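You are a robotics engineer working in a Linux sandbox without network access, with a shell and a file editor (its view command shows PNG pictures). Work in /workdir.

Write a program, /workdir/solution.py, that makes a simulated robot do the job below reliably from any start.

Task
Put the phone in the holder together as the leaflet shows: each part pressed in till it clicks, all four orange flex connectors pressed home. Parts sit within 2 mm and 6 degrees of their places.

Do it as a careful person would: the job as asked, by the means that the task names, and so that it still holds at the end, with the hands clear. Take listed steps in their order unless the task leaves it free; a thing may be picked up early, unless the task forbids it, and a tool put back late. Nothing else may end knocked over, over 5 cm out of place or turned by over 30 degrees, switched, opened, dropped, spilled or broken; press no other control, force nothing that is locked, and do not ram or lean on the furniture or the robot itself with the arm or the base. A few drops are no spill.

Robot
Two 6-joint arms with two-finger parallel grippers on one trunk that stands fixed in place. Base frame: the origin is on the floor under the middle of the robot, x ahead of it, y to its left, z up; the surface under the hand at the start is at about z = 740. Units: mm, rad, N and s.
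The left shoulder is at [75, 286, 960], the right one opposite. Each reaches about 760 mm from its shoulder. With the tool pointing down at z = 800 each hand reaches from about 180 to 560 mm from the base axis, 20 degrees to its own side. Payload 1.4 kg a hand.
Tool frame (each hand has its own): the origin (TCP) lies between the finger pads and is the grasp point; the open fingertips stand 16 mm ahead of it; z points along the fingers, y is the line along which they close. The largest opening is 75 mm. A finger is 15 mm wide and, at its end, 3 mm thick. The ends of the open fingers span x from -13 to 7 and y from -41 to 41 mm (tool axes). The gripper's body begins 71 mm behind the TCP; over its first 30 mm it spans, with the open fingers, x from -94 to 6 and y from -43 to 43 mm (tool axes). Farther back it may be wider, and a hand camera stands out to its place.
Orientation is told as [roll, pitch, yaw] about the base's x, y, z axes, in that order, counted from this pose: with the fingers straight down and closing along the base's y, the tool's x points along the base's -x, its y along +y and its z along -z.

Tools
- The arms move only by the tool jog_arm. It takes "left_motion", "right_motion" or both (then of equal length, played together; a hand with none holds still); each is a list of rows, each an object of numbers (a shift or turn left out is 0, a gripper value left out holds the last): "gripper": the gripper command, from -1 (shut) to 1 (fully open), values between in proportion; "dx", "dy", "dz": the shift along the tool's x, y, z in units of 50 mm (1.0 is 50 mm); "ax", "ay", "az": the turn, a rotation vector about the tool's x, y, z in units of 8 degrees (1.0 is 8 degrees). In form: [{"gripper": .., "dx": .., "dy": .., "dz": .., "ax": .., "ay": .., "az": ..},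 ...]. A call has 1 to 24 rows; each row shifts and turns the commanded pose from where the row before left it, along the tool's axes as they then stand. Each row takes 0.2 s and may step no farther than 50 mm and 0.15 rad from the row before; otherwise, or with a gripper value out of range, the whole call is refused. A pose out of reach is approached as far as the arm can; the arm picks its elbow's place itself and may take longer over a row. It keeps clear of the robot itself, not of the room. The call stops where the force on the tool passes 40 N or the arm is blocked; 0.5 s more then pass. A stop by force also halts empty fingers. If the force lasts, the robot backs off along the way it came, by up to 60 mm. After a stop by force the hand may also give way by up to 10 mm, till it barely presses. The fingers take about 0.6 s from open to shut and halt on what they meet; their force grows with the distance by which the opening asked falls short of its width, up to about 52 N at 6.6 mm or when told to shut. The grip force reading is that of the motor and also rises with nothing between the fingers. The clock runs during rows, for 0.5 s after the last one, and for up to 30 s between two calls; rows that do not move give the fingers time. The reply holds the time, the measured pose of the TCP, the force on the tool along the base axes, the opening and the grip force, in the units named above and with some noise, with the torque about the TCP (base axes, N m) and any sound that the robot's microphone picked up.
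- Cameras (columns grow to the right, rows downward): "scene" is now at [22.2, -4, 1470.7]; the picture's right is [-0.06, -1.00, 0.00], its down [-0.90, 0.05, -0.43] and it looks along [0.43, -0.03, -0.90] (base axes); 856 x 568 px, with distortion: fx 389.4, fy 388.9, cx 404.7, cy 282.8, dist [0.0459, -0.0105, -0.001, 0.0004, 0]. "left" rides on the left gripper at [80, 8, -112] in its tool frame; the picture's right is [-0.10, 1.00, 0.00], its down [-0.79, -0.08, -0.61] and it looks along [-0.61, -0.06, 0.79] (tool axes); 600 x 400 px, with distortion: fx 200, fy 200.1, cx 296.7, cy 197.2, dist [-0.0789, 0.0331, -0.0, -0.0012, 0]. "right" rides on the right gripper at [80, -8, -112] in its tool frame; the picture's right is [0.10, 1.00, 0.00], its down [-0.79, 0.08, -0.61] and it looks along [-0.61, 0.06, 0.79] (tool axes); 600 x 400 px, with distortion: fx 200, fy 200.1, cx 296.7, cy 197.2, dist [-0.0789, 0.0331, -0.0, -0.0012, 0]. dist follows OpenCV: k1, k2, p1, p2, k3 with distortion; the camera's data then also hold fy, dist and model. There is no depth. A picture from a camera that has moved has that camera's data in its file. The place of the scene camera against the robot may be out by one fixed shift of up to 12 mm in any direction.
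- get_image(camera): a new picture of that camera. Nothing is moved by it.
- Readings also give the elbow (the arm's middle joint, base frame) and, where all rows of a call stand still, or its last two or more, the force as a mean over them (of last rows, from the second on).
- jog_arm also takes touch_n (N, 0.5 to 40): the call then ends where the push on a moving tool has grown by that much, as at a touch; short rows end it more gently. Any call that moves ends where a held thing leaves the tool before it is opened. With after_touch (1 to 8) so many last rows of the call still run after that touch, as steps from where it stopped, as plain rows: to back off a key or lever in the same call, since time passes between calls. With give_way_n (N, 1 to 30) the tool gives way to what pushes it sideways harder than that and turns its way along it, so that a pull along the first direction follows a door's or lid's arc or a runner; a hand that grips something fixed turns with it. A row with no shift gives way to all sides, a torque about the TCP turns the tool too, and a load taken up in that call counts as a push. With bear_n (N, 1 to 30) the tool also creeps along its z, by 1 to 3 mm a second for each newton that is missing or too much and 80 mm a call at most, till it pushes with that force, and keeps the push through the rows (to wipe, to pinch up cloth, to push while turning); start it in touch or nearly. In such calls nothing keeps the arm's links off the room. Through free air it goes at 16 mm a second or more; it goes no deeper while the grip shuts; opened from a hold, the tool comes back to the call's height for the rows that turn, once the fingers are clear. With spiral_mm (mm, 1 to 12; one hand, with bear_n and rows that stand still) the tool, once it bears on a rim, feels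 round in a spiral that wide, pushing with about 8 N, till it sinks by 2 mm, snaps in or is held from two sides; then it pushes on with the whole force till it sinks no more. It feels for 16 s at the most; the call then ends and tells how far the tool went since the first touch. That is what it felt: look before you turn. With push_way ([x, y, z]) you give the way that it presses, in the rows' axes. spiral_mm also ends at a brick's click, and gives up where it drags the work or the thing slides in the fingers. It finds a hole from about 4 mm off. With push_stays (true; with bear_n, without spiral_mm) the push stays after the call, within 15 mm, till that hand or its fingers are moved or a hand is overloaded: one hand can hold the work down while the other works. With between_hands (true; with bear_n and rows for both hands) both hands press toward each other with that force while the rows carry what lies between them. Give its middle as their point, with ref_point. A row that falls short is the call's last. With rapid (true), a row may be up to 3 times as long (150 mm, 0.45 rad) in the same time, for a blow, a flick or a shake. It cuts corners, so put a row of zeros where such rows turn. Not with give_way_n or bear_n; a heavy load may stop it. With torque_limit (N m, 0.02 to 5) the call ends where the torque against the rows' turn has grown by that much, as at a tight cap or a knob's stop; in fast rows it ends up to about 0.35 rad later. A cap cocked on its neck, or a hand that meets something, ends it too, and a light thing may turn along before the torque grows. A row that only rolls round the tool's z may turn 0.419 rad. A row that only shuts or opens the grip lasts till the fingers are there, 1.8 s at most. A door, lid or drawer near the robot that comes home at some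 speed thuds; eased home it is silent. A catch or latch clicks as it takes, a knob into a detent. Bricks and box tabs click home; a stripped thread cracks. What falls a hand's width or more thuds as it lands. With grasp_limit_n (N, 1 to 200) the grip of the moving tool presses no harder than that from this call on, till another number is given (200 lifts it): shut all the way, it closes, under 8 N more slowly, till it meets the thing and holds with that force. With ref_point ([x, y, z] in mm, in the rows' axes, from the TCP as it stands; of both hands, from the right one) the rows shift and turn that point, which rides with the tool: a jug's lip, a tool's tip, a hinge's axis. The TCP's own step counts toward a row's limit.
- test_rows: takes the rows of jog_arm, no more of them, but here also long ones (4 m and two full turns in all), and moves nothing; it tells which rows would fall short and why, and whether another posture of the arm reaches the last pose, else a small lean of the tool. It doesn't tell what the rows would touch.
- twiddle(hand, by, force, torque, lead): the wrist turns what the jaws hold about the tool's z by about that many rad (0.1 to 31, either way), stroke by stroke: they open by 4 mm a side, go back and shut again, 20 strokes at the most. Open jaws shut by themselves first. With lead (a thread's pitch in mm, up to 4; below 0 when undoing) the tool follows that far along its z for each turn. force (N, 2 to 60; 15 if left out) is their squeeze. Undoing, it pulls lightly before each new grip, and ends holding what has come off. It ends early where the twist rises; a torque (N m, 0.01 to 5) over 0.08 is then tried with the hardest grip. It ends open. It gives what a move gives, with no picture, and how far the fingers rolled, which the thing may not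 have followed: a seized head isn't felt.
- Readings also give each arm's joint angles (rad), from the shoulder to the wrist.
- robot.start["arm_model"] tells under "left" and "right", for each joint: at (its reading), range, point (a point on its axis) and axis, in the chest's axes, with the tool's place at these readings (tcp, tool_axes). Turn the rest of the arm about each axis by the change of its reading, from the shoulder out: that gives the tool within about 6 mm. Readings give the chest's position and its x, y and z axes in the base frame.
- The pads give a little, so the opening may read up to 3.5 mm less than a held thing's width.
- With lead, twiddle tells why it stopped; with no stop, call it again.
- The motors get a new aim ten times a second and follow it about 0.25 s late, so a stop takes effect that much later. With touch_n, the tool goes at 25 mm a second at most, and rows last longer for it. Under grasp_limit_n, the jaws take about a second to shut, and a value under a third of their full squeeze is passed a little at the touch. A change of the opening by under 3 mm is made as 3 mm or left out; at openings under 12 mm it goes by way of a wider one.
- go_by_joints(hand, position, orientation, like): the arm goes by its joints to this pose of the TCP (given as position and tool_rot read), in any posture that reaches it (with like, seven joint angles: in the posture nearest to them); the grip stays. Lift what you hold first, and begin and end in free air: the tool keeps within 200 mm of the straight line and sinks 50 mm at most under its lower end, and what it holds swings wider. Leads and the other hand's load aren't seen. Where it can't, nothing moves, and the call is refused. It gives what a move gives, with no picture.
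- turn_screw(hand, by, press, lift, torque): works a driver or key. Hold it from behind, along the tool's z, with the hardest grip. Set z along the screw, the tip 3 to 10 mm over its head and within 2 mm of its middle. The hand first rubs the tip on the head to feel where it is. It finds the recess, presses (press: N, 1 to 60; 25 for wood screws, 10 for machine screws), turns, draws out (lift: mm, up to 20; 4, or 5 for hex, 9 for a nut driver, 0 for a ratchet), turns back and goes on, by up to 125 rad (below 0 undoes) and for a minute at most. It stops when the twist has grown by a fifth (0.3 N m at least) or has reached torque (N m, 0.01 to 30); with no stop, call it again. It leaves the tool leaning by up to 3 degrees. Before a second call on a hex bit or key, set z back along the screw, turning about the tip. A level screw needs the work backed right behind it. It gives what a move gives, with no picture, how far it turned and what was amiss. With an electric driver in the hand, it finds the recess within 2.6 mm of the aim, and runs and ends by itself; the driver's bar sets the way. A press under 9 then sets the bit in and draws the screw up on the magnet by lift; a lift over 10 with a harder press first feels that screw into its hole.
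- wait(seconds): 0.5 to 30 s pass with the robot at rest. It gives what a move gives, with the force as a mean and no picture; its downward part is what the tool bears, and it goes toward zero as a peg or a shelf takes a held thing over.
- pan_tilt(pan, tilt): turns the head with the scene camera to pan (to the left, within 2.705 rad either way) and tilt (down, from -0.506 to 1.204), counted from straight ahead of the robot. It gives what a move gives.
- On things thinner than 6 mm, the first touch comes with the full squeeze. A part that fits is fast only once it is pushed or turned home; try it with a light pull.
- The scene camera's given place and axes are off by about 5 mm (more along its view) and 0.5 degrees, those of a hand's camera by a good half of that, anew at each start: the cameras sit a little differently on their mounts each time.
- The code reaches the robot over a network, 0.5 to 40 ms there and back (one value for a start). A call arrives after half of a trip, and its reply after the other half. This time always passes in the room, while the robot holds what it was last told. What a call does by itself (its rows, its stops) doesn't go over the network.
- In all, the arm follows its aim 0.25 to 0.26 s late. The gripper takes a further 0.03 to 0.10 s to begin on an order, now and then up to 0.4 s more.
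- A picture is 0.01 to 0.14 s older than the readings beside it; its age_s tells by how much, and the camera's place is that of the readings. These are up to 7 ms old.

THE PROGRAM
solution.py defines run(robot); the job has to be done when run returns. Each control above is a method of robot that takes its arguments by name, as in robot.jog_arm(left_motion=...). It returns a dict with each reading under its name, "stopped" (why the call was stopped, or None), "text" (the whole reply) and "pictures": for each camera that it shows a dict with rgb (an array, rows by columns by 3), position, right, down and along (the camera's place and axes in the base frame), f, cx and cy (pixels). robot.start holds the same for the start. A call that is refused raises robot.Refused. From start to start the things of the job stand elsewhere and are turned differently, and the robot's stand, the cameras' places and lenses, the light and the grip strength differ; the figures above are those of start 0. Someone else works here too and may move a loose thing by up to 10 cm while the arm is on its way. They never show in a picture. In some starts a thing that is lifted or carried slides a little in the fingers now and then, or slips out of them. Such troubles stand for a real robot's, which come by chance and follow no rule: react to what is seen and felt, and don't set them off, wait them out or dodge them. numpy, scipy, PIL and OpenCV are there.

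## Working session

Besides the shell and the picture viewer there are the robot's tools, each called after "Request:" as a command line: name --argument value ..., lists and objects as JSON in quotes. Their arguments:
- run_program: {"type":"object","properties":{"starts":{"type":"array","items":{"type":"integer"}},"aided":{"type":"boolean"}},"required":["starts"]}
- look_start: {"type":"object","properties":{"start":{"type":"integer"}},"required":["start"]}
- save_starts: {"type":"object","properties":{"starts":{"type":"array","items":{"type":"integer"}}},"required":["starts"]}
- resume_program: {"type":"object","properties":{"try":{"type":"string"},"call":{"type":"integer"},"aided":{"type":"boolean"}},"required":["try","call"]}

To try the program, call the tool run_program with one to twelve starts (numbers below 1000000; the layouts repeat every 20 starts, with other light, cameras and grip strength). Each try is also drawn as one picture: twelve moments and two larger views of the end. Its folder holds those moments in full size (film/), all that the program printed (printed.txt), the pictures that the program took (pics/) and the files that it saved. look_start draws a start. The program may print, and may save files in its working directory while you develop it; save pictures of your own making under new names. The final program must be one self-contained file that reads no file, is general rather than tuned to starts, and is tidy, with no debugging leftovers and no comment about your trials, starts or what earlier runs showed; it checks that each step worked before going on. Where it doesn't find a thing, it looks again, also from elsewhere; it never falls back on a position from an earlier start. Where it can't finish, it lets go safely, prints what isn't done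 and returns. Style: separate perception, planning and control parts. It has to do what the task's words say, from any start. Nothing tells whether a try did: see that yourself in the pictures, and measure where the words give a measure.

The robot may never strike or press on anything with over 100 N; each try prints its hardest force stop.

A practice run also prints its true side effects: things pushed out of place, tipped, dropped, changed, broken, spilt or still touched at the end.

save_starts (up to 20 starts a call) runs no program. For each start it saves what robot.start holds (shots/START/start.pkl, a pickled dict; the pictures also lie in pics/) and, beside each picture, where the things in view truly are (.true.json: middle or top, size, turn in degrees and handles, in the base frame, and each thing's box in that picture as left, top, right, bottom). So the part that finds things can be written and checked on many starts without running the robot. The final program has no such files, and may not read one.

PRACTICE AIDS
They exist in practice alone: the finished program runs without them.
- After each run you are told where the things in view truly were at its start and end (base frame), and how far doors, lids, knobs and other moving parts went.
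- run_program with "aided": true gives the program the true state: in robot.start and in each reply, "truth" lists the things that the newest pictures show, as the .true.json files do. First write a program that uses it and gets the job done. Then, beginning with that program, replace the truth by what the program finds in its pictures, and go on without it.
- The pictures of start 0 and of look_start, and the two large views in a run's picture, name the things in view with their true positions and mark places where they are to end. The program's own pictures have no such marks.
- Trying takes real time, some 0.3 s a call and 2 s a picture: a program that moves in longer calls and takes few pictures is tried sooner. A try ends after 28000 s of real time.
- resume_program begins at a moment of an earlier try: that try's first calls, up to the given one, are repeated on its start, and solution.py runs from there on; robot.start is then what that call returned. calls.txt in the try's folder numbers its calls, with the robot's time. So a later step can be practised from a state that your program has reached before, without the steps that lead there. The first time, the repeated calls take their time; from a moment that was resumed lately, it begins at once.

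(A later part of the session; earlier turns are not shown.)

```bash
cd /workdir && cat src/h_job.py
```

```text
# ---------------------------------------------------------------------------
# Control: the job
# ---------------------------------------------------------------------------

HOVER, CARRY = 14.0, 44.0       # the fingertips' height over what is looked at, and when crossing over
GRIP_FORCE = 15.0


class Job:
    def __init__(self, robot):
        self.robot, self.world = robot, World()
        self.arms = [Arm(robot, side) for side in ("left", "right")]
        self.active = self.arms[0]

    # -- getting about --------------------------------------------------------

    def park(self, arm):
        """Take a hand up and back to its own side."""
        rest = arm.calibration.to_workplace @ tool_pose((240, 340 * arm.sign, TABLE + 190))
        arm.move(raised(arm.tool, max(0.0, 80 - tip_of(arm.tool)[2])), rest, rest=0)

    def use(self, arm):
        if self.active is not arm:
            self.park(self.active)
        self.active = arm

    def go(self, arm, goal, **options):
        """Approach a pose from wherever the hand is, crossing over at carrying height."""
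        self.use(arm)
        here, via = arm.tool, []
        twist = twist_between(here, goal)
        if np.linalg.norm(twist[:2]) > 12 or np.linalg.norm(twist[3:]) > 0.25:
            start, end = (raised(p, max(0.0, CARRY - tip_of(p)[2])) for p in (here, raised(goal, RUN_UP_LENGTH)))
            via = [start, start, end, end]
            if tip_of(start)[2] > CARRY + 40:
                via.insert(-2, raised(end, 40))
        return arm.approach(goal, via, **options)

    def look(self, arm, held=(), view=None):
        """Take a picture with a hand's camera and find where that camera is."""
        view = view or snapshot(arm)
        locate_camera(arm, self.world, view, held)
        even_out(view, self.world.bodies())
        return view

    def look_at(self, spot, close=False):
        arm, tool = viewpoint(self.arms, np.asarray(spot, float), self.active, close)
        self.go(arm, tool, opening=75)
        return self.look(arm)

    # -- getting to know the place and the hands ---------------------------------

    def get_bearings(self):
        for arm in self.arms:
            self.park(arm)
        for pan, tilt in ((None, None), (0.0, 1.1), (0.4, 1.0), (-0.4, 1.0), (0.0, 0.85)):
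            if pan is not None:
                self.robot.pan_tilt(pan=pan, tilt=tilt)
            workplace = find_workplace(self.world, self.robot.get_image(camera="scene")["pictures"]["scene"])
            if workplace is not None:
                break
        else:
            raise Trouble("the holder and the mats are not to be seen")
        for arm in self.arms:
            arm.calibration = Calibration(arm.kinematics, workplace)
        for arm in self.arms[::-1]:
            self.calibrate(arm)

    def calibrate(self, arm):
        """Find a hand's camera on the hand, the hand in the workplace, and its fingertips' height."""
        self.use(arm)
        arm.move(nearest_reachable(arm, [(-70 - 20 * k, (60 + 25 * k) * arm.sign) for k in range(5)], 120),
                 rest=2, opening=75)
        view = snapshot(arm)
        fit_mount(arm, [view], [])
        self.look(arm, view=view)
        bare = [(x, y * arm.sign) for x, y in ((-100, 85), (-125, 95), (-88, 100))]
        arm.approach(nearest_reachable(arm, [(-135, 75 * arm.sign)], 55))
        views = [self.look(arm)]
        arm.grip(16)
        arm.play([{}])
        views.append(self.look(arm))
        fit_mount(arm, views, self.world.bodies())
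        arm.grip(0, grasp_limit_n=GRIP_FORCE)
        touch = raised(nearest_reachable(arm, bare, -5), 5)
        arm.approach(raised(touch, 20))
        self.look(arm)
        arm.approach(raised(touch, 3))
        arm.push_on(8)
        self.look(arm)
        height = apply(arm.tool, [(6, 0, TIP), (-4.5, 0, TIP)])[:, 2].min()
        sight = (0, 0, TIP) - arm.mount[:3, 3]
        remount(arm, shifted(arm.mount, -sight * height / sight[2]))
        arm.leave()

    # -- finding parts ---------------------------------------------------------------

    def search(self, part):
        """Look for a part: where it was lost, on its own mat, round the holder, on the other mat."""
        side = math.copysign(1, part.post[1, 3])
        rounds = [([(x, 225 * side) for x in (-80, -20, 40)], mat_region(side)),
                  ([(-110, 0), (-15, 45), (-15, -45), (45, 0)], (-185, 100, -125, 125)),
                  ([(x, -225 * side) for x in (-80, -20, 40)], mat_region(-side)),
                  ([(x, y * side) for x in (-130, 30) for y in (160, 300)], mat_region(side))]
        if part.last_seen is not None:
            x, y = part.last_seen
            near = (max(x - 70, -185), min(x + 70, 100), y - 70, y + 70)
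            rounds.insert(0, ([(x, y), (x - 35, y + 25), (x - 35, y - 25)], near))
        for spots, region in rounds:
            survey(self.world, part, [self.look_at((*spot, 0)) for spot in spots], region)
            if part.pose is not None:
                return
        part.mishaps.clear()
        raise Trouble(f"the {part.name} is not to be found")

    # -- moving parts ------------------------------------------------------------------

    def transfer(self, part):
        """Take a part to its seat, or to a place from which it can be gripped better."""
        try:
            plan, relief = self.hover_over(part)
            start, hold = part.pose, self.pick_up(plan.arm, part, plan.grasp)
        except Trouble:
            if part.pose is not None:
                part.lose(None if len(part.mishaps) == 2 else part.pose[:2, 3])
            raise
        arm, width = plan.arm, plan.grasp.width
        part.lose(start[:2, 3])
        try:
            self.put_down(arm, part, hold, width, plan.target, relief)
        except Trouble:
            part.lose(tip_of(arm.tool))
            if arm.holds(width):
                self.put_down(arm, part, hold, width, start, relief)
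            raise

    def hover_over(self, part):
        """Plan a transfer, and see from just over the part that the plan still holds."""
        for _ in range(4):
            plan, relief = plan_transfer(self.world, self.arms, part, self.active)
            arm, grasp, planned = plan.arm, plan.grasp, part.pose
            self.go(arm, raised(planned @ inverse(grasp.hold), HOVER), opening=max(grasp.opening, 26))
            view = self.look(arm)
            confirm(self.world, part, view)
            keep_track(self.world, view, part)
            if part.pose is None:
                raise Trouble(f"the {part.name} is no longer where it was")
            relief = Relief(self.world.bodies(part))
            fingers = apply(part.pose @ inverse(grasp.hold), finger_points(grasp.width, grasp.opening))
            if (np.linalg.norm(twist_between(planned, part.pose) * (1, 1, 1, 20, 20, 20)) < 4
                    and relief.rise_needed(fingers) < 0.7):
                break
        return plan, relief

    def pick_up(self, arm, part, grasp):
        """Grip a part; returns its pose in the tool frame."""
        tool = part.pose @ inverse(grasp.hold)
        part.mishaps.append(tool)
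        error = arm.approach(raised(tool, 1.5), tolerance=1.3, tries=4, opening=grasp.opening)
        arm.push_on(max(0.5, 1.9 + error[2]))
        hold = pose((inverse(arm.tool) @ part.pose)[:3, 3] * (1, 0, 1), grasp.hold[:3, :3])
        arm.grip(0, grasp_limit_n=GRIP_FORCE)
        arm.leave()
        if not arm.holds(grasp.width):
            arm.grip(grasp.opening)
            raise Trouble(f"the fingers missed the {part.name}")
        part.mishaps.clear()
        return hold

    def put_down(self, arm, part, hold, width, target, relief):
        """Carry the held part to target, let it go, and see where it has come to lie."""
        release = release_pose(target, hold, width, relief)[0]
        self.go(arm, raised(release, 6), stride=30)
        view = self.look(arm, held=[apply(hold, part.box * 1.05)])
        hold = in_hand(self.world, part, arm.tool, hold, view)
        release = release_pose(target, hold, width, relief)[0]
        arm.approach(release, tolerance=0.6)
        if not arm.holds(width):
            raise Trouble(f"the {part.name} slipped out")
        let_go = arm.tool @ hold
        arm.grip(release_opening(width))
        arm.leave()
        arm.approach(raised(release, HOVER))
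        if width < 26:
            arm.grip(30)
        self.observe(arm, part, pose((*let_go[:2, 3], target[2, 3]), target[:3, :3]))

    def observe(self, arm, part, expected):
        """See where a part lies that the hand has just left; its place is unknown if it is not there."""
        part.pose = expected
        view = self.look(arm)
        part.pose, part.views = fit_part(self.world, part, expected, [view]), [view]
        doubtful = evidence(self.world, part, part.pose, [view])[1] < CONVINCING
        if doubtful or part.over_seat and off_seat(part) > 0.6 and part.size[:2].max() < 16:
            part.views.append(self.look_at(expected[:3, 3], close=True))
            part.pose = fit_part(self.world, part, part.pose, part.views)
        if max(evidence(self.world, part, part.pose, [view])[1] for view in part.views) < PRESENT:
            part.lose(expected[:2, 3])

    # -- pressing ------------------------------------------------------------------------

    def press(self, arm, stages):
        """Press down till something snaps: up to each force in turn, and rock by so much at each."""
        arm.sounds.clear()
        depth = 0.0
        for limit, rocking in stages:
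            while arm.force[2] < limit - 2 and depth < 24 and not arm.sounds:
                step = float(np.clip((min(limit, max(arm.force[2], 7) + 9) - arm.force[2]) / 3, 1.5, 5))
                arm.push_on(step)
                depth += step
            if rocking and not arm.sounds:
                arm.rock(rocking)
        arm.leave()
        return bool(arm.sounds)

    def press_home(self, part):
        top = apply(part.pose, (0, 0, part.size[2] if part.flank > 1.5 else part.flank + 1.2))
        arm, tool = plan_press(self.arms, top, Relief(self.world.bodies(part)), self.active)
        self.use(arm)
        arm.grip(0)
        if np.linalg.norm(twist_between(arm.tool, tool) * (1, 1, 0, 100, 100, 100)) > 35:
            self.go(arm, raised(tool, HOVER))
            self.look(arm)
        self.go(arm, raised(tool, 2), tolerance=1.0, tries=4)
        part.done = self.press(arm, [(18 if part.size[:2].max() < 24 else 25, 3.0), (29, 4.5)])
        if part.done:
            part.pose = flat_pose(*part.pose[:2, 3], part.seat[2, 3], yaw_of(part.pose))
        else:
            arm.approach(raised(tool, HOVER))
            arm.grip(40)
            self.observe(arm, part, part.pose)

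    def fit_in(self, part):
        """Bring a part to its seat and press it home, starting over from wherever it gets to."""
        failure, transfers, presses = None, 0, 0
        for _ in range(24):
            try:
                if part.pose is None:
                    self.search(part)
                elif presses < 2 and off_seat(part) < (1.0 if transfers < 3 else 1.3):
                    presses += 1
                    self.press_home(part)
                else:
                    transfers, presses = transfers + 1, 0
                    self.transfer(part)
            except Trouble as trouble:
                failure = trouble
                self.back_off()
            if part.done:
                return
        raise failure or Trouble(f"the {part.name} does not click home")

    def back_off(self):
        """Let go of whatever is held and lift the hand."""
        arm = self.active
        if arm.opening > 1:
            arm.grip(arm.opening + 4)
        arm.move(raised(arm.tool, max(3.0, CARRY - tip_of(arm.tool)[2])), stride=10)

    def plug_in(self, flap):
        """Sweep an open connector down from behind with the shut fingers, and press it home."""
        for _ in range(4):
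            along, relief = flap.hinge[:3, 1], Relief([self.world.fixed])
            arm, tool = plan_press(self.arms, apply(flap.hinge, (0, PLUG_AT, 0)), relief, self.active, (0.0,))
            behind = shifted(tool, 5 * UP - along * (PLUG_AT + 12))
            try:
                self.use(arm)
                arm.grip(0)
                self.go(arm, raised(behind, HOVER))
                self.look(arm)
                arm.approach(behind, tolerance=1.2, tries=3)
                arm.move(shifted(tool, 5 * UP + along * 4.5), stride=6)
                arm.approach(raised(tool, 3), tolerance=1.0, tries=3)
                self.press(arm, [(28, 0.0)])
                arm.approach(raised(tool, HOVER))
                arm.grip(40)
                flap.angle = flap_angle(self.world, flap, self.look(arm))
            except Trouble:
                self.back_off()
            flap.done = flap.angle < 0.4
            if flap.done:
                return
        raise Trouble(f"the {flap.name} does not stay down")

    def assemble(self):
        self.get_bearings()
        for name in ORDER:
            if name in self.world.parts:
                self.fit_in(self.world.parts[name])
            else:
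                self.plug_in(self.world.connectors[name])


def run(robot):
    job = Job(robot)
    try:
        job.assemble()
    except (Trouble, robot.Refused) as trouble:
        things = {**job.world.parts, **job.world.connectors}
        print(f"Stopped: {trouble}. Not done: {', '.join(name for name in ORDER if not things[name].done)}.")
    with contextlib.suppress(Trouble, robot.Refused):
        job.back_off()
        job.park(job.active)
```

```bash
cd /workdir && cat src/g_plan.py
```

```text
# ---------------------------------------------------------------------------
# Planning
# ---------------------------------------------------------------------------

LEANS = (0.0, 0.15, 0.3, 0.45, 0.6, -0.15, -0.3, -0.45, -0.6)
CLEARANCES = ((9, 2.5, 0), (6, 2.5, 0.6), (6, 1.5, 1.6), (4, 1, 3))    # room in the jaws, room round them, cost
CATCH = 1.2           # a part rests this far above its seat till it is pressed
SEAT_SHIFT, SEAT_TURN = 1.6, 0.08       # how well a part must lie to be pressed
FINGER_GAP = 1.0      # the least room under a part or a finger when letting go
OTHER_WAY_ROUND = 3.0   # the cost of seating a part in another turn than the nearest
MISHAP_COST = 1.5       # the cost of a grip like one that has failed
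RELAY_COST = 5.0        # the cost of putting a part down to grip it anew
MAT_END, LEAFLET_SLOPE = 90.0, 0.65     # the hand keeps off the leaflet, which stands behind the mats
HAND_CORNERS = np.array([(x, y, z) for x, z in ((-94, -71), (-60, -40), (-4.5, 16), (95, -95), (6, 16))
                         for y in (-45, 45)], float)

BODY_FRONT, BODY_TOP = 192.0, 872.0     # the hand and its camera keep off the robot's own stand
CAMERA_AT = (80, 0, -112)

Grasp = namedtuple("Grasp", "hold width opening cost at_end")
Transfer = namedtuple("Transfer", "arm grasp target cost")


@functools.lru_cache(maxsize=None)
def finger_points(narrow, wide):
    """Points on the undersides of both fingers between two openings (tool axes)."""
    profile = np.array([(6, -9.6, 7.7), (6, TIP, 2.6), (-4.5, TIP, 2.6), (-18.9, 1.8, 6), (-30, -11, 9)])
    points = []
    for start, end in zip(profile, profile[1:]):
        for x, z, thickness in np.linspace(start, end, 9):
            for y in np.linspace(narrow / 2, wide / 2 + thickness, math.ceil((wide - narrow) / 2 + thickness)):
                points += [(x, y, z), (x, -y, z)]
    return np.array(points)


def release_opening(width):
    return max(width + 4, 13.0)


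def strain(arm, tool):
    """A cost for bringing the arm to this pose; infinite where it cannot or must not go."""
    hand = apply(tool, HAND_CORNERS)
    if (hand[:, 0] > MAT_END + LEAFLET_SLOPE * hand[:, 2]).any():
        return math.inf
    joints, miss = arm.joints_for(tool, Calibration.MIDDLE)
    room = np.minimum(joints - arm.kinematics.limits[0], arm.kinematics.limits[1] - joints)
    if miss > 0.1 or room.min() < 0.08 or joints[2] < 0.6:
        return math.inf
    x, _, z = apply(arm.kinematics.forward(joints)[0], [CAMERA_AT, (6, 43, -71), (6, -43, -71)]).T
    if ((x < BODY_FRONT) & (z < BODY_TOP)).any():
        return math.inf
    return 4 * max(0.0, 0.95 - joints[2]) + 4 * max(0.0, 0.25 - room.min()) + 0.5 * max(0.0, joints[0] - 0.7)


def grasp_frame(part, turn, lean, slide, height):
    """The tool's pose in a part's frame: pads centred slide ahead, lowest corner at height."""
    axes = rotation((0, 0, turn)) @ rotation((0, -lean, 0)) @ TOOL_DOWN
    corner = np.array([6.0 if lean >= 0 else -4.5, 0, TIP])
    wedge = min(10.5, (part.flank - max(height, 0)) / max(math.tan(abs(lean)), 1e-3))
    ahead = slide - math.copysign(0.47 * wedge, lean)
    return pose((ahead * math.cos(turn), ahead * math.sin(turn), height) - axes @ corner, axes)


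def grip_offsets(part, reach):
    """Where along a part the pads may lie, as shares of its reach, and whether that is its very end."""
    offsets = [] if part.round else [(share, False) for share in (0.3, 0.6) if share * reach <= 8]
    if reach < 12:
        offsets.append((0.6 if part.round else 1 + 1.5 / reach, True))
    return [(0.0, False)] + [(sign * share, at_end) for share, at_end in offsets for sign in (-1, 1)]


def grasps(part, at, relief):
    """The ways to grip a part that lies at this pose without touching anything else."""
    wanted = min(part.flank - 2.4, 1.5)
    for turn in np.linspace(0, 2 * math.pi, 12 if part.round else 4, endpoint=False):
        along, width = part.size[:2] if abs(math.cos(turn)) > 0.5 else part.size[1::-1]
        for lean, (share, at_end) in itertools.product(LEANS, grip_offsets(part, along / 2)):
            if width > 65 or at_end and lean:
                continue
            tool = at @ grasp_frame(part, turn, lean, share * along / 2, wanted)
            for room, margin, tightness in CLEARANCES:
                opening = max(width + room, 13.0)
                rise = max(0.0, relief.rise_needed(apply(tool, finger_points(width, opening)), margin)) / at[2, 2]
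                if wanted + rise <= max(part.flank - 1.8, 0.01):
                    hold = inverse(grasp_frame(part, turn, lean, share * along / 2, wanted + rise))
                    failures = sum(np.linalg.norm(twist_between(tool, failed) * (1, 1, 0, 30, 30, 30)) < 6
                                   for failed in part.mishaps)
                    cost = (2.5 * abs(lean) + 0.5 * (lean < 0) + 1.2 * abs(share) + 2 * at_end + tightness
                            + 6 * abs(tool[2, 1]) + 3 * max(0.0, 0.85 + tool[2, 2]) + MISHAP_COST * failures)
                    yield Grasp(hold, width, opening, cost, at_end)
                    break


def release_pose(target, hold, width, relief):
    """The tool's pose for letting go over target, and how far the part then drops."""
    tool = target @ inverse(hold)
    drop = max(0.0, relief.rise_needed(apply(tool, finger_points(width, release_opening(width)))))
    return raised(tool, drop + FINGER_GAP), drop


def best_transfer(arms, at, options, targets, relief, favoured=None, bound=math.inf):
    """The cheapest way to take a part from at to one of the targets [(pose, cost)], or None."""
    candidates = []
    for grasp, (target, extra) in itertools.product(options, targets):
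        release, drop = release_pose(target, grasp.hold, grasp.width, relief)
        turned = abs(yaw_of(release @ pose(axes=TOOL_DOWN)))
        if turned < 2.6:
            cost = grasp.cost + extra + 0.5 * drop + 0.5 * turned
            candidates += [(cost + 0.6 * (arm is not favoured), arm, grasp, target, release) for arm in arms]
    best, known = None, {}
    for cost, arm, grasp, target, release in sorted(candidates, key=lambda candidate: candidate[0]):
        if cost >= bound:
            break
        for tool in (at @ inverse(grasp.hold), release):
            key = (arm.side, tool[:3, :3].round(2).tobytes(), tool is release, target[:2, 3].tobytes())
            if cost < bound:
                cost += known[key] if key in known else known.setdefault(key, strain(arm, tool))
        if cost < bound:
            best, bound = Transfer(arm, grasp, target, cost), cost
    return best


def seat_targets(part, at):
    """The poses from which the part can be pressed home; the least turn from at costs nothing."""
    period, seat = 2 * math.pi / part.turns, raised(part.seat, CATCH)
    nearest = round(wrapped(yaw_of(at) - yaw_of(seat)) / period)
    return [(seat @ flat_pose(0, 0, 0, (nearest + k) * period), OTHER_WAY_ROUND * (k > 0)) for k in range(part.turns)]


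def off_seat(part):
    """How far a part lies off its seat, as a share of what is allowed before pressing."""
    off = inverse(part.seat) @ part.pose
    return max(np.linalg.norm(off[:2, 3]) / SEAT_SHIFT, abs(wrapped(yaw_of(off), 2 * math.pi / part.turns)) / SEAT_TURN)


def resting_places(world, part):
    """Free places where the part can be put down between two grips."""
    relief = Relief(world.bodies(part))
    radius = np.linalg.norm(part.size[:2]) / 2
    if part.flank < 1.5:
        spots = [(*other.post[:3, 3], 0.0) for other in world.parts.values()
                 if min(other.size[:2]) > 0.65 * min(part.size[:2])]
        radius += 4
    else:
        spots = [(x, y, 0.0, 0.0) for x in (-72 - radius, -110 - radius) for y in (0, -60, 60)]
        radius += 10
    disc_points = np.array([(r * math.cos(a), r * math.sin(a), 0) for r in np.linspace(0, radius, 12)
                            for a in np.linspace(0, 2 * math.pi, 60)])
    return [flat_pose(*spot) for spot in spots if relief.rise_needed(disc_points + spot[:3], 3) < 0.1]


def plan_transfer(world, arms, part, favoured):
    """How to bring a part to its seat, or else to a place from which it can be brought there."""
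    relief = Relief(world.bodies(part))
    options = list(grasps(part, part.pose, relief))
    doubt = 2 * RELAY_COST * (tilt_of(part.pose) > 0.17)
    targets = [(target, cost + doubt) for target, cost in seat_targets(part, part.pose)]
    best = best_transfer(arms, part.pose, [grasp for grasp in options if not grasp.at_end], targets, relief, favoured)
    if best and best.cost < RELAY_COST + 2:
        return best, relief
    for place in resting_places(world, part):
        for turn in (0.0, 0.6, -0.6, 1.57, -1.57):
            rest = place @ flat_pose(0, 0, 0, turn)
            bound = (best.cost if best else math.inf) - RELAY_COST
            first = best_transfer(arms, part.pose, options, [(raised(rest, 0.3), 0.0)], relief, favoured, bound)
            if first:
                firm = [grasp for grasp in grasps(part, rest, relief) if not grasp.at_end]
                second = best_transfer(arms, rest, firm, seat_targets(part, rest), relief, first.arm, bound - first.cost)
                if second:
                    best = first._replace(cost=first.cost + second.cost + RELAY_COST)
                    break
    if best is None:
        raise Trouble(f"no way was found to grip the {part.name} and bring it to its seat")
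    return best, relief


def pressing_pose(spot, yaw, lean):
    """The tool with the lowest part of its shut fingers on spot."""
    contact = 0.75 if lean == 0 else 5.5 if lean > 0 else -4.0
    return tool_pose(spot, yaw, lean) @ pose((-contact, 0, 0))


def plan_press(arms, spot, relief, favoured, yaws=(0.0, 0.5, -0.5, 1.57, -1.57)):
    """The arm and the pose with which to press on spot."""
    best = (math.inf, None, None)
    for arm, yaw, lean in itertools.product(arms, yaws, LEANS):
        tool = pressing_pose(spot, yaw, lean)
        cost = 3.5 * abs(lean) + 0.5 * (lean != 0) + 0.5 * (lean < 0) + 0.2 * abs(yaw)
        cost += 0.3 * np.linalg.norm(twist_between(arm.tool, tool)[3:]) if arm is favoured else 0.9
        cost += 3 * max(0.0, relief.rise_needed(apply(tool, finger_points(-SHUT_OVERLAP, -SHUT_OVERLAP))))
        if cost < best[0]:
            cost += strain(arm, tool)
            if cost < best[0]:
                best = (cost, arm, tool)
    if best[1] is None:
        raise Trouble(f"no hand can press at {np.round(spot)}")
    return best[1:]


def viewpoint(arms, spot, favoured, close=False):
    """The arm and the pose from which a hand's camera looks steeply down on spot (x, y, z).

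    Leaning the hand ahead brings its camera down for a close look.
    """
    height, leans, sight = (38.0, (0.6, 0.45, 0.3, 0.15, 0.0), -0.75) if close else (47.0, LEANS[:4], -0.385)
    best = (math.inf, None, None)
    for arm, yaw, lean in itertools.product(arms, (0.0, 0.8, -0.8, 1.57, -1.57), leans):
        tool = tool_pose((0, 0, height), yaw, lean)
        camera = tool @ arm.mount
        ray = camera[:3, :3] @ (0, sight, 1)
        tool = shifted(tool, spot - camera[:3, 3] - ray * (spot[2] - camera[2, 3]) / ray[2])
        cost = 4 * abs(lean - leans[0]) + 0.4 * abs(yaw) + 0.6 * (arm is not favoured)
        if cost < best[0]:
            best = min(best, (cost + strain(arm, tool), arm, tool), key=lambda choice: choice[0])
    if best[1] is None:
        raise Trouble(f"no hand can look at {np.round(spot)}")
    return best[1:]


def nearest_reachable(arm, spots, height):
    """The tool's pose over the first of these spots that the arm reaches with ease."""
    poses = [(tool_pose((*spot, height), lean=lean), 0.3 * k + 6 * lean)
             for k, spot in enumerate(spots) for lean in LEANS[:3]]
    return min(poses, key=lambda choice: choice[1] + strain(arm, choice[0]))[0]
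```

```bash
cd /workdir && cat src/a_model.py src/a_place.py src/e_world.py
```

```text
# ---------------------------------------------------------------------------
# What the things look like (mm).  The workplace frame has its origin on the
# table under the middle of the phone; x points away from the robot, y left.
# ---------------------------------------------------------------------------

PALETTE = dict(
    sheet=(85, 130, 172), line=(103, 149, 191), mat=(83, 156, 147), post=(92, 171, 161), plate=(162, 163, 168),
    yellow=(230, 185, 65), navy=(68, 79, 102), dark=(57, 57, 59), floor=(183, 180, 180), pale=(162, 162, 182),
    grey=(73, 73, 76), lilac=(179, 141, 219), orange=(205, 115, 40), tan=(175, 155, 122), white=(218, 208, 206),
    steel=(162, 158, 154), metal=(205, 204, 202), black=(33, 34, 35), lens=(36, 36, 40), red=(199, 78, 72),
    blue=(72, 106, 178), pcb=(57, 97, 74), ivory=(240, 232, 200), olive=(175, 155, 100), gold=(205, 170, 87),
    tin=(228, 227, 227), copper=(224, 140, 92), brass=(196, 167, 80), spot=(130, 118, 98), print=(150, 152, 155),
    faint=(82, 84, 88), label=(205, 206, 210), coal=(78, 80, 83), ash=(112, 115, 120), tape=(160, 128, 72),
    finger=(42, 44, 44), pad=(66, 70, 68))
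SHINY = {"metal", "tin", "copper", "brass"}     # these look dull or bright with the angle of view
SIDE_SHADE = dict(plate=0.7, mat=0.55, dark=0.6, steel=0.5, navy=0.5)     # else 0.36


def block(colour, x, y, length, width, z0, z1, radius=0, wall=0):
    """A slab given by its middle and its size."""
    return colour, x - length / 2, x + length / 2, y - width / 2, y + width / 2, z0, z1, radius, wall


def disc(colour, x, y, diameter, z0, z1):
    return block(colour, x, y, diameter, diameter, z0, z1, diameter)


def corners(x, y):
    return [(x, y), (-x, y), (-x, -y), (x, -y)]


def shield(colour, length, width):
    return [block(colour, 0, 0, length, width, 0, 2)] + [
        block("spot", x, y, 1, 1, 2, 2) for x, y in corners(length / 2 - 2, width / 2 - 2)]


def board(colour, length, width, x, y):
    return [block(colour, 0, 0, length, width, 0, BOARD)] + [
        disc(shade, *corner, size, BOARD, BOARD)
        for corner in corners(x, y) for shade, size in (("ivory", 3.6), ("lens", 1.8))]


def plate(length, width, radius):
    """Corners of a plate whose two corners on the +y side (radius < 0: -y side) are round."""
    size, angles = abs(radius), np.linspace(0, math.pi / 2, 5)
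    arc = np.c_[length / 2 - size + size * np.cos(angles), width / 2 - size + size * np.sin(angles)]
    rim = np.r_[arc, arc[::-1] * (-1, 1), [(-length / 2, -width / 2), (length / 2, -width / 2)]]
    return rim * np.sign(radius)


def fence(x, y, length, width):
    return block("steel", x, y, length + 1.9, width + 1.9, BOARD, BOARD + 1.2, 0, 0.5)


def socket(x, y, length):
    return [block("gold", x, y, length, 2.8, BOARD, BOARD + 1.1),
            block("lens", x, y, length, 0.9, BOARD + 1.1, BOARD + 1.1)]


MAT, POST, FLOOR, BOARD = 3.0, 9.9, 16.9, 1.2
SHAPES = {
    "light sensor": [block("red", 0, 0, 9, 6, 0, 3), disc("lens", 2, 0, 2.2, 3, 3),
                     disc("lens", -2, 0, 2.2, 3, 3)],
    "selfie camera": [block("dark", 0, 0, 6, 6, 0, 2.6), disc("metal", 0, 0, 5.3, 2.6, 3.3),
                      disc("lens", 0, 0, 3, 3.3, 3.3)],
    "earpiece": [block("metal", 0, 0, 13, 6, 0, 3.1), block("grey", 0, 0, 9.2, 3.1, 3.1, 3.1)],
    "logic board": board("pcb", 58, 37, 26.4, 15.9) + [
        fence(21.7, 7.05, 10, 16), fence(0.5, 6, 20, 18), fence(-20.3, 9.9, 12, 12),
        fence(-21.7, -8.45, 8, 8),
        block("gold", -20.3, 9.9, 9.6, 9.6, BOARD, BOARD), block("gold", -21.7, -8.45, 6.7, 6.7, BOARD, BOARD),
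        block("dark", 21.5, 9.25, 6.7, 7.8, BOARD, 1.8), block("dark", 20.6, 2.1, 3.5, 3.3, BOARD, 1.8),
        block("dark", 0.5, 8.5, 13.7, 8.8, BOARD, 1.8), block("dark", -1.4, 0.45, 7.6, 3.5, BOARD, 1.8),
        *socket(22, -13.05, 7.6), *socket(4.6, -13.05, 15.6), *socket(-10.1, -13.05, 5.6)],
    "tin shield": shield("tin", 10, 16),
    "copper shield": shield("copper", 20, 18),
    "wide-angle camera": [block("blue", 0, 0, 8, 8, 0, 3.3), disc("dark", 0, 0, 6.4, 3.3, 4.1),
                          disc("lens", 0, 0, 4.4, 4.1, 4.1)],
    "main camera": [block("metal", 0, 0, 12, 12, 0, 3.6), disc("dark", 0, 0, 9.4, 3.6, 4.3),
                    disc("lens", 0, 0, 6, 4.3, 4.3)],
    "port board": board("blue", 26, 27, 10, 11) + [
        fence(0, 0.15, 15, 9), block("dark", 0, 1.5, 10.6, 4.5, BOARD, 1.6),
        block("dark", -1.5, -2.7, 5.7, 2, BOARD, 1.6), *socket(0, 9.1, 9.7),
        block("metal", 0, -10.05, 8.2, 6.6, BOARD, 3.6)],
    "brass shield": shield("brass", 15, 9),
    "vibration motor": [disc("metal", 0, 0, 10, 0, 3), disc("grey", 0, 0, 7.2, 3, 3)],
    "earphone jack": [block("ivory", 0, 0, 6, 12, 0, 4)] + [
        block("olive", 0, y, 4.6, 1.1, 4, 4) for y in (-3.4, 0, 3.4)],
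    "loudspeaker": [block("dark", 0, 0, 15, 23, 0, 3.6), block("metal", 0, 0, 10.2, 14.6, 3.6, 3.6),
                    block("grey", 0, 0, 5.8, 10, 3.6, 3.6)],
    "pouch battery": [block("dark", 0, 0, 58, 76, 0, 5), block("yellow", 0, 36, 55, 4, 5, 5),
                      block("print", 20, 16.75, 5, 31.5, 5, 5), block("faint", 10, 7.75, 3.5, 49.5, 5, 5),
                      block("print", -1.25, 9.25, 6.5, 46.5, 5, 5), block("faint", -18, 14.25, 15, 36.5, 5, 5),
                      block("label", -18.5, -22.75, 12, 22.5, 5, 5)],
    "speaker cover": [("coal", plate(74, 34, -10), 0, 1), block("ash", 8.5, 3.9, 30, 18.6, 1, 1),
                      block("tape", 31.8, 1.75, 3, 21.1, 1, 1), block("tape", -8.85, -13.3, 30.3, 3, 1, 1)],
    "camera cover": [("coal", plate(74, 52, 10).clip((x0, y0), (x1, y1)), 0, 1) for x0, x1, y0, y1 in (
        (-13, 37, -26, 26), (-37, -27, -26, 26), (-27, -13, 12, 26), (-27, -13, -26, -18.5))] + [
        block("ash", 9.3, -4.05, 30.2, 35.5, 1, 1), block("tape", 32.65, -2, 3.3, 38, 1, 1),
        block("tape", -6.5, 21.8, 31, 3, 1, 1)]}

# The leaflet's order.  For each part: what it sits on, its seat there (x, y, z), and in how
# many turns about its upright axis it looks and fits the same.
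STEPS = [
    ("light sensor", None, (-19, 75.75, FLOOR), 2), ("selfie camera", None, (0, 75.75, FLOOR), 4),
    ("earpiece", None, (20.1, 75.75, FLOOR), 2), ("logic board", None, (0, 51.4, FLOOR), 1),
    ("tin shield", "logic board", (21.7, 7.05, BOARD), 2), ("copper shield", "logic board", (0.5, 6, BOARD), 2),
    ("wide-angle camera", "logic board", (-21.7, -8.45, BOARD), 4),
    ("main camera", "logic board", (-20.3, 9.9, BOARD), 4), ("port board", None, (0, -65.9, FLOOR), 1),
    ("brass shield", "port board", (0, 0.15, BOARD), 2), ("vibration motor", None, (27.35, -58.3, FLOOR), 4),
    ("earphone jack", None, (21.57, -72.25, FLOOR), 2), ("loudspeaker", None, (-24.5, -64.6, FLOOR), 2),
    ("pouch battery", None, (0, -8.5, FLOOR), 1), ("speaker cover", None, (0, -65, 21), 1),
    ("camera cover", None, (0, 56.7, 21), 1)]

ROUND = {"vibration motor"}
FAINT = {"selfie camera"}       # its corners do not show against the dark frame

# Flex connectors: what they hang on, their hinge there (x, y, z, turn), width and open angle.
CONNECTORS = [("display connector", None, (4.4, 30.7, 19.5, 0), 16, 2.09),
              ("fingerprint connector", None, (-10.1, 30.7, 19.5, 0), 6, 2.09),
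              ("port connector", None, (-0.2, -48.8, 20.2, math.pi), 10, 2.09),
              ("battery connector", "pouch battery", (21.5, 38.5, 3, 0), 8, 1.66)]
FLAP_LENGTH, PLUG_AT = 10.6, 7.5

ORDER = [name for name, *_ in STEPS[:13] + CONNECTORS[:3] + STEPS[13:14] + CONNECTORS[3:] + STEPS[14:]]

# A finger from its tip up, in tool axes: x and z of its near and far edge, then how far its
# inner face and the outer side of its near and far edge stand off the opening.
FINGER = np.array([(6, 16.1, -4.5, 16, 0.1, 2.6, 2.6), (5.8, -9.6, -18.9, 1.8, 0.3, 7.7, 6),
                   (5.7, -27.4, -37.7, -20, 1.5, 15, 11), (5.3, -48.5, -60, -40, 2.8, 24.2, 16)])
SHUT_OVERLAP = 2.25

# The holder with the phone's frame in it, and the two mats.
HOLDER = [
    block("plate", 0, 0, 111, 203.2, MAT, 13.6),
    *(block("yellow", x, y, 7.4, 13.2, 13.6, 18.2) for x, y in corners(41.05, 58)),
    *(block("yellow", 0, y, 27.5, 7.3, 13.6, 18.2) for y in (86, -86)),
    block("navy", 0, 0, 73.5, 163.7, 13.6, 19.7, 9.45, 1.3),
    block("dark", 0, 0, 71.2, 161.4, FLOOR, FLOOR, 8.5),
    *((colour, *extent, FLOOR, FLOOR) for colour, *extent in (
        ("floor", -30.1, 30.1, -50.8, 71), ("pale", -12.1, 11.9, 46.4, 66.2), ("grey", -27.3, -15.5, 55.4, 67.2),
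        ("dark", 17.4, 27.1, -43.2, 24.9), ("dark", -27.2, -19.6, -43.2, 24.9),
        ("lilac", 15.4, 25.1, -14.2, -8.2), ("lilac", 15.4, 25.1, -40.3, -34.4), ("lilac", -27.3, -17.6, -14.2, -8.2),
        ("orange", [(12.3, 30.1), (-3.3, 30.1), (-3.3, -20.1), (4.7, -20.1), (12.3, -8)]),
        ("orange", [(4.7, -14.8), (-3.3, -14.8), (-4.8, -22.1), (-4.8, -47.4), (4.7, -47.4)]),
        ("orange", -13.1, -7.4, 12.2, 30.1), ("white", 0.9, 11.2, 3.7, 14))),
    *(block("steel", x, 11.4, 0.7, 117, FLOOR, 18.7) for x in (30.35, -30.35)),
    block("steel", 0, 70.9, 59.5, 0.4, FLOOR, 18.7), block("steel", 0, 31.05, 59.5, 2.5, FLOOR, 19.3),
    block("steel", 0, -49.15, 59.5, 2.6, FLOOR, 18.7), block("steel", 33.3, 5.3, 0.6, 112, FLOOR, 17.3),
    *(block("steel", *extent, FLOOR, 18.2, radius, 0.47) for *extent, radius in (
        (20, 75.75, 14.9, 8.7, 0), (0, 75.75, 8.4, 8.7, 0), (-19.05, 75.75, 11, 8.7, 0),
        (27.35, -58.3, 12, 12.4, 6), (21.5, -72.2, 8.6, 14, 0), (-24.55, -64.4, 17.1, 25.4, 0))),
    *(block("black", x, -66.5, 1.1, 28.1, FLOOR, 17.3) for x in (14, -14))]
MATS = [block("mat", -20.2, y, 249.1, 199, 0, MAT) for y in (224.9, -224.9)]
GRID = ([block("line", 50 * k - 10.3, 0, 0.8, 900, 0, 0) for k in range(-4, 4)]
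        + [block("line", -40, 50 * k - 10.3, 400, 0.8, 0, 0) for k in range(-8, 10)])
WORKPLACE = (-190, 115, -385, 385)

# The mats have a post for each part, 0.7 times its size: x, y and turn in degrees.
POSTS = {
    "light sensor": (-115, 275, 5), "selfie camera": (-115, 155, 8), "earpiece": (-115, 215, -6),
    "logic board": (45, 170, -4), "tin shield": (-62, 225, -7), "copper shield": (-62, 160, 6),
    "wide-angle camera": (-12, 225, -5), "main camera": (-62, 290, 9.5), "camera cover": (52, 280, 3),
    "port board": (-112, -163, 5), "brass shield": (-112, -230, -7), "vibration motor": (-112, -287, 0),
    "earphone jack": (-55, -240, 8), "loudspeaker": (-55, -167, -6), "pouch battery": (42, -183, 3),
    "speaker cover": (42, -287, -4)}

TABLE = 740.0                                   # the table's height in the robot's base frame
LEVER = np.array([1, 1, 1, 150, 150, 150])      # weighs a twist's turn against its shift
# ---------------------------------------------------------------------------
# Perception: the workplace as known so far
# ---------------------------------------------------------------------------

USABLE_ROWS = 224
FLAT = np.eye(6)[[0, 1, 5]]


class Part:
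    """A loose part.  Its pose is that of the middle of its underside, None while unknown."""

    def __init__(self, name, base, seat, turns):
        self.name, self.base, self.seat_on_base, self.turns = name, base, pose(seat), turns
        self.mesh, self.dull_mesh = Mesh(SHAPES[name]), Mesh(SHAPES[name], 0.5)
        self.round, self.faint = name in ROUND, name in FAINT
        high = self.mesh.quads.max((0, 1))
        self.size = high * (2, 2, 1)
        self.flank = SHAPES[name][0][-1 if len(SHAPES[name][0]) == 4 else 6]
        self.box = np.array([(x, y, z) for x, y in corners(*high[:2]) for z in (0, high[2])])
        x, y, turn = POSTS[name]
        self.post = flat_pose(x, y, POST, math.radians(turn))
        self.post_outline = apply(self.post, 0.7 * self.box[::2])[:, :2]
        grid = np.array(list(itertools.product(np.linspace(-1, 1, 21), repeat=2)))
        grid = grid[np.linalg.norm(grid, axis=1) < (1.01 if self.round else 2)]
        self.underside = np.c_[grid * high[:2], np.zeros(len(grid))]
        self.pose, self.views, self.last_seen = None, [], None
        self.mishaps = []       # the tool's poses at grips that have failed
        self.surveyed = self.done = False

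    @property
    def seat(self):
        return self.base.pose @ self.seat_on_base if self.base else self.seat_on_base

    def lose(self, near=None):
        """Forget where the part is; near tells where to look first."""
        self.pose, self.views, self.last_seen = None, [], None if near is None else near[:2]

    def ruled_out(self, at):
        """Whether the fingers have tried there time and again, and found nothing."""
        return sum(np.linalg.norm((tip_of(failed) - at[:3, 3])[:2]) < 10 for failed in self.mishaps) >= 3

    @property
    def over_seat(self):
        return np.linalg.norm((self.pose - self.seat)[:3, 3]) < 4


class Connector:
    """A flap that swings about the x axis of its hinge and lies along +y when home."""

    def __init__(self, name, base, hinge, width, angle):
        self.name, self.base, self.hinge_on_base, self.angle = name, base, flat_pose(*hinge), angle
        self.width, self.done = width, False
        self.mesh = Mesh([block("orange", 0, FLAP_LENGTH / 2, width, FLAP_LENGTH, 0.3, 0.6),
                          block("tan", 0, FLAP_LENGTH - 2.1, width, 4.2, 0.6, 0.8),
                          block("black", 0, PLUG_AT, width - 2, 1.4, -0.8, 0.3)])

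    @property
    def hinge(self):
        return self.base.pose @ self.hinge_on_base if self.base else self.hinge_on_base

    def body(self, base_pose=np.eye(4)):
        return Body(self.mesh, base_pose @ self.hinge_on_base @ pose(axes=rotation((self.angle, 0, 0))))


class World:
    """The fixed things, the parts and the connectors."""

    def __init__(self):
        self.parts = {}
        for name, base, seat, turns in STEPS:
            self.parts[name] = Part(name, self.parts.get(base), seat, turns)
        posts = [("post", part.post_outline, MAT, POST) for part in self.parts.values()]
        self.fixed = Body(Mesh(HOLDER + MATS + GRID + posts), pose())
        self.connectors = {name: Connector(name, self.parts.get(base), *rest) for name, base, *rest in CONNECTORS}

    def bodies_of(self, part, at, dull=False):
        flaps = [flap.body(at) for flap in self.connectors.values() if flap.base is part]
        return [Body(part.dull_mesh if dull else part.mesh, at)] + flaps

    def bodies(self, without=None):
        bodies = [self.fixed] + [flap.body() for flap in self.connectors.values() if flap.base is None]
        for part in self.parts.values():
            if part.pose is not None and part is not without:
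                bodies += self.bodies_of(part, part.pose)
        return bodies


class Relief:
    """The height of everything known, on a grid over the workplace."""

    SCALE, CORNER, SIZE = 2.0, np.array([-260.0, -440.0]), (1760, 920)

    def __init__(self, bodies):
        quads = np.concatenate([apply(body.pose, body.mesh.quads[body.mesh.normals @ body.pose[2, :3] > 1e-6])
                                for body in bodies])
        tops, outlines = quads[:, :, 2].max(1), np.int32((quads[:, :, :2] - self.CORNER) * self.SCALE * 16)
        self.heights = {0: np.zeros(self.SIZE, np.float32)}
        for k in np.argsort(tops):
            cv2.fillConvexPoly(self.heights[0], outlines[k], float(tops[k]), cv2.LINE_8, 4)

    def under(self, points, margin=0):
        """The greatest height within margin of each point."""
        if margin not in self.heights:
            size = 2 * round(margin * self.SCALE) + 1
            round_patch = cv2.getStructuringElement(cv2.MORPH_ELLIPSE, (size, size))
            self.heights[margin] = cv2.dilate(self.heights[0], round_patch)
        cells = np.rint((points[..., :2] - self.CORNER) * self.SCALE).astype(int)
        return self.heights[margin][cells[..., 1].clip(0, self.SIZE[0] - 1), cells[..., 0].clip(0, self.SIZE[1] - 1)]

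    def rise_needed(self, points, margin=1.0):
        """How far the points must go up to be clear of everything."""
        return float((self.under(points, margin) - points[:, 2]).max())


def snapshot(arm):
    """A view from the hand's camera, at the pose that the arm's calibration expects."""
    picture = arm.robot.get_image(camera=arm.side)["pictures"][arm.side]
    arm.read_pose = camera_of(picture) @ inverse(arm.given_mount)
    arm.joints = arm.kinematics.solve(arm.read_pose, arm.joints)[0]
    view = View(*straighten(picture, USABLE_ROWS, arm.blur), arm.tool @ arm.mount,
                finger_faces(arm.opening or -SHUT_OVERLAP, arm.mount))
    view.opening = arm.opening or -SHUT_OVERLAP
    return view


def locate_camera(arm, world, view, held=()):
    """Find the true pose of a view's camera, and teach it to the arm.

    held lists point sets, in tool axes, of what rides with the hand.
    """
    fingers = view.fingers
    view.fingers = fingers + [("finger", apply(inverse(arm.mount), points)) for points in held]
    expected, doubt, slope = arm.calibration.expect(arm.joints, arm.mount)
    view.camera = expected
    rough = np.sqrt(np.diag(doubt)[:3].max()) > 4
    information = track(view, world.bodies(), 4 * doubt, (8, 4, 2, 1) if rough else (4, 2, 1))
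    noise = 2 * np.linalg.inv(information + np.diag(LEVER ** 2) * 1e-4) + np.diag((0.03 / LEVER) ** 2)
    view.fingers, view.surprise = fingers, twist_between(expected, view.camera)
    arm.calibration.learn(slope, view.surprise, noise)


def fit_mount(arm, views, bodies):
    """Find how the camera sits on the hand, and its blur, from the fingers in these views."""
    window = (176, 152, 424, 212)
    for soften, rounds in ((3.0, 4), (1.2, 3), (0.0, 5)):
        def residuals(twist):
            for view in views:
                view.fingers = finger_faces(view.opening, nudged(arm.given_mount, twist))
                yield view.seen(window, soften), view.drawn(window, bodies, soften=soften)[0], crop(view.valid, window), 5 + 2 * soften
        twist = fit(lambda twist: list(residuals(twist)), twist_between(arm.given_mount, arm.mount),
                    (0.4 + soften / 3) / LEVER, np.r_[[2.5] * 3, [0.004] * 3], rounds, np.zeros(6))[0]
        remount(arm, nudged(arm.given_mount, twist))

    def misfit(blur):
        for view in views:
            view.lens.blur = blur
        return sum((compare(*pair)[0] ** 2).sum() for pair in residuals(twist))
    arm.blur = min(np.arange(0.4, 2.0, 0.1), key=misfit)


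def remount(arm, mount):
    """Take a better pose of the camera on the hand, keeping what was learnt of the camera."""
    arm.calibration.state[30:] += arm.mount[:3, 3] - mount[:3, 3]
    arm.mount = mount


def fit_part(world, part, start, views, basis=FLAT, spread=(2, 2, 0.1), softenings=(1.5, 0.0)):
    """A part's pose fitted to views, from start on, along the twists in basis (its own axes)."""
    others = world.bodies(part)
    if part.round or part.faint and start[2, 3] > FLOOR - 1:
        basis, spread = basis[basis[:, 5] == 0], np.array(spread)[basis[:, 5] == 0]
    reach = np.linalg.norm(part.size) / 2
    steps = 0.3 / (np.linalg.norm(basis[:, :3], axis=1) + reach * np.linalg.norm(basis[:, 3:], axis=1))
    values = np.zeros(len(basis))

    def posed(values):
        return start @ nudged(pose(), values @ basis)

    for soften in softenings:
        frames = []
        for view in views:
            window = view.window(apply(posed(values), part.box), 6 + 2 * soften)
            if window:
                frames.append((view, window, view.seen(window, soften)))

        def residuals(values):
            return [(seen, view.drawn(window, others, world.bodies_of(part, posed(values)), soften)[0],
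                     crop(view.valid, window), 4 + 2 * soften) for view, window, seen in frames]
        values = fit(residuals, values, steps * (1 + soften), spread, 5, np.zeros(len(basis)))[0]
    return posed(values)
```

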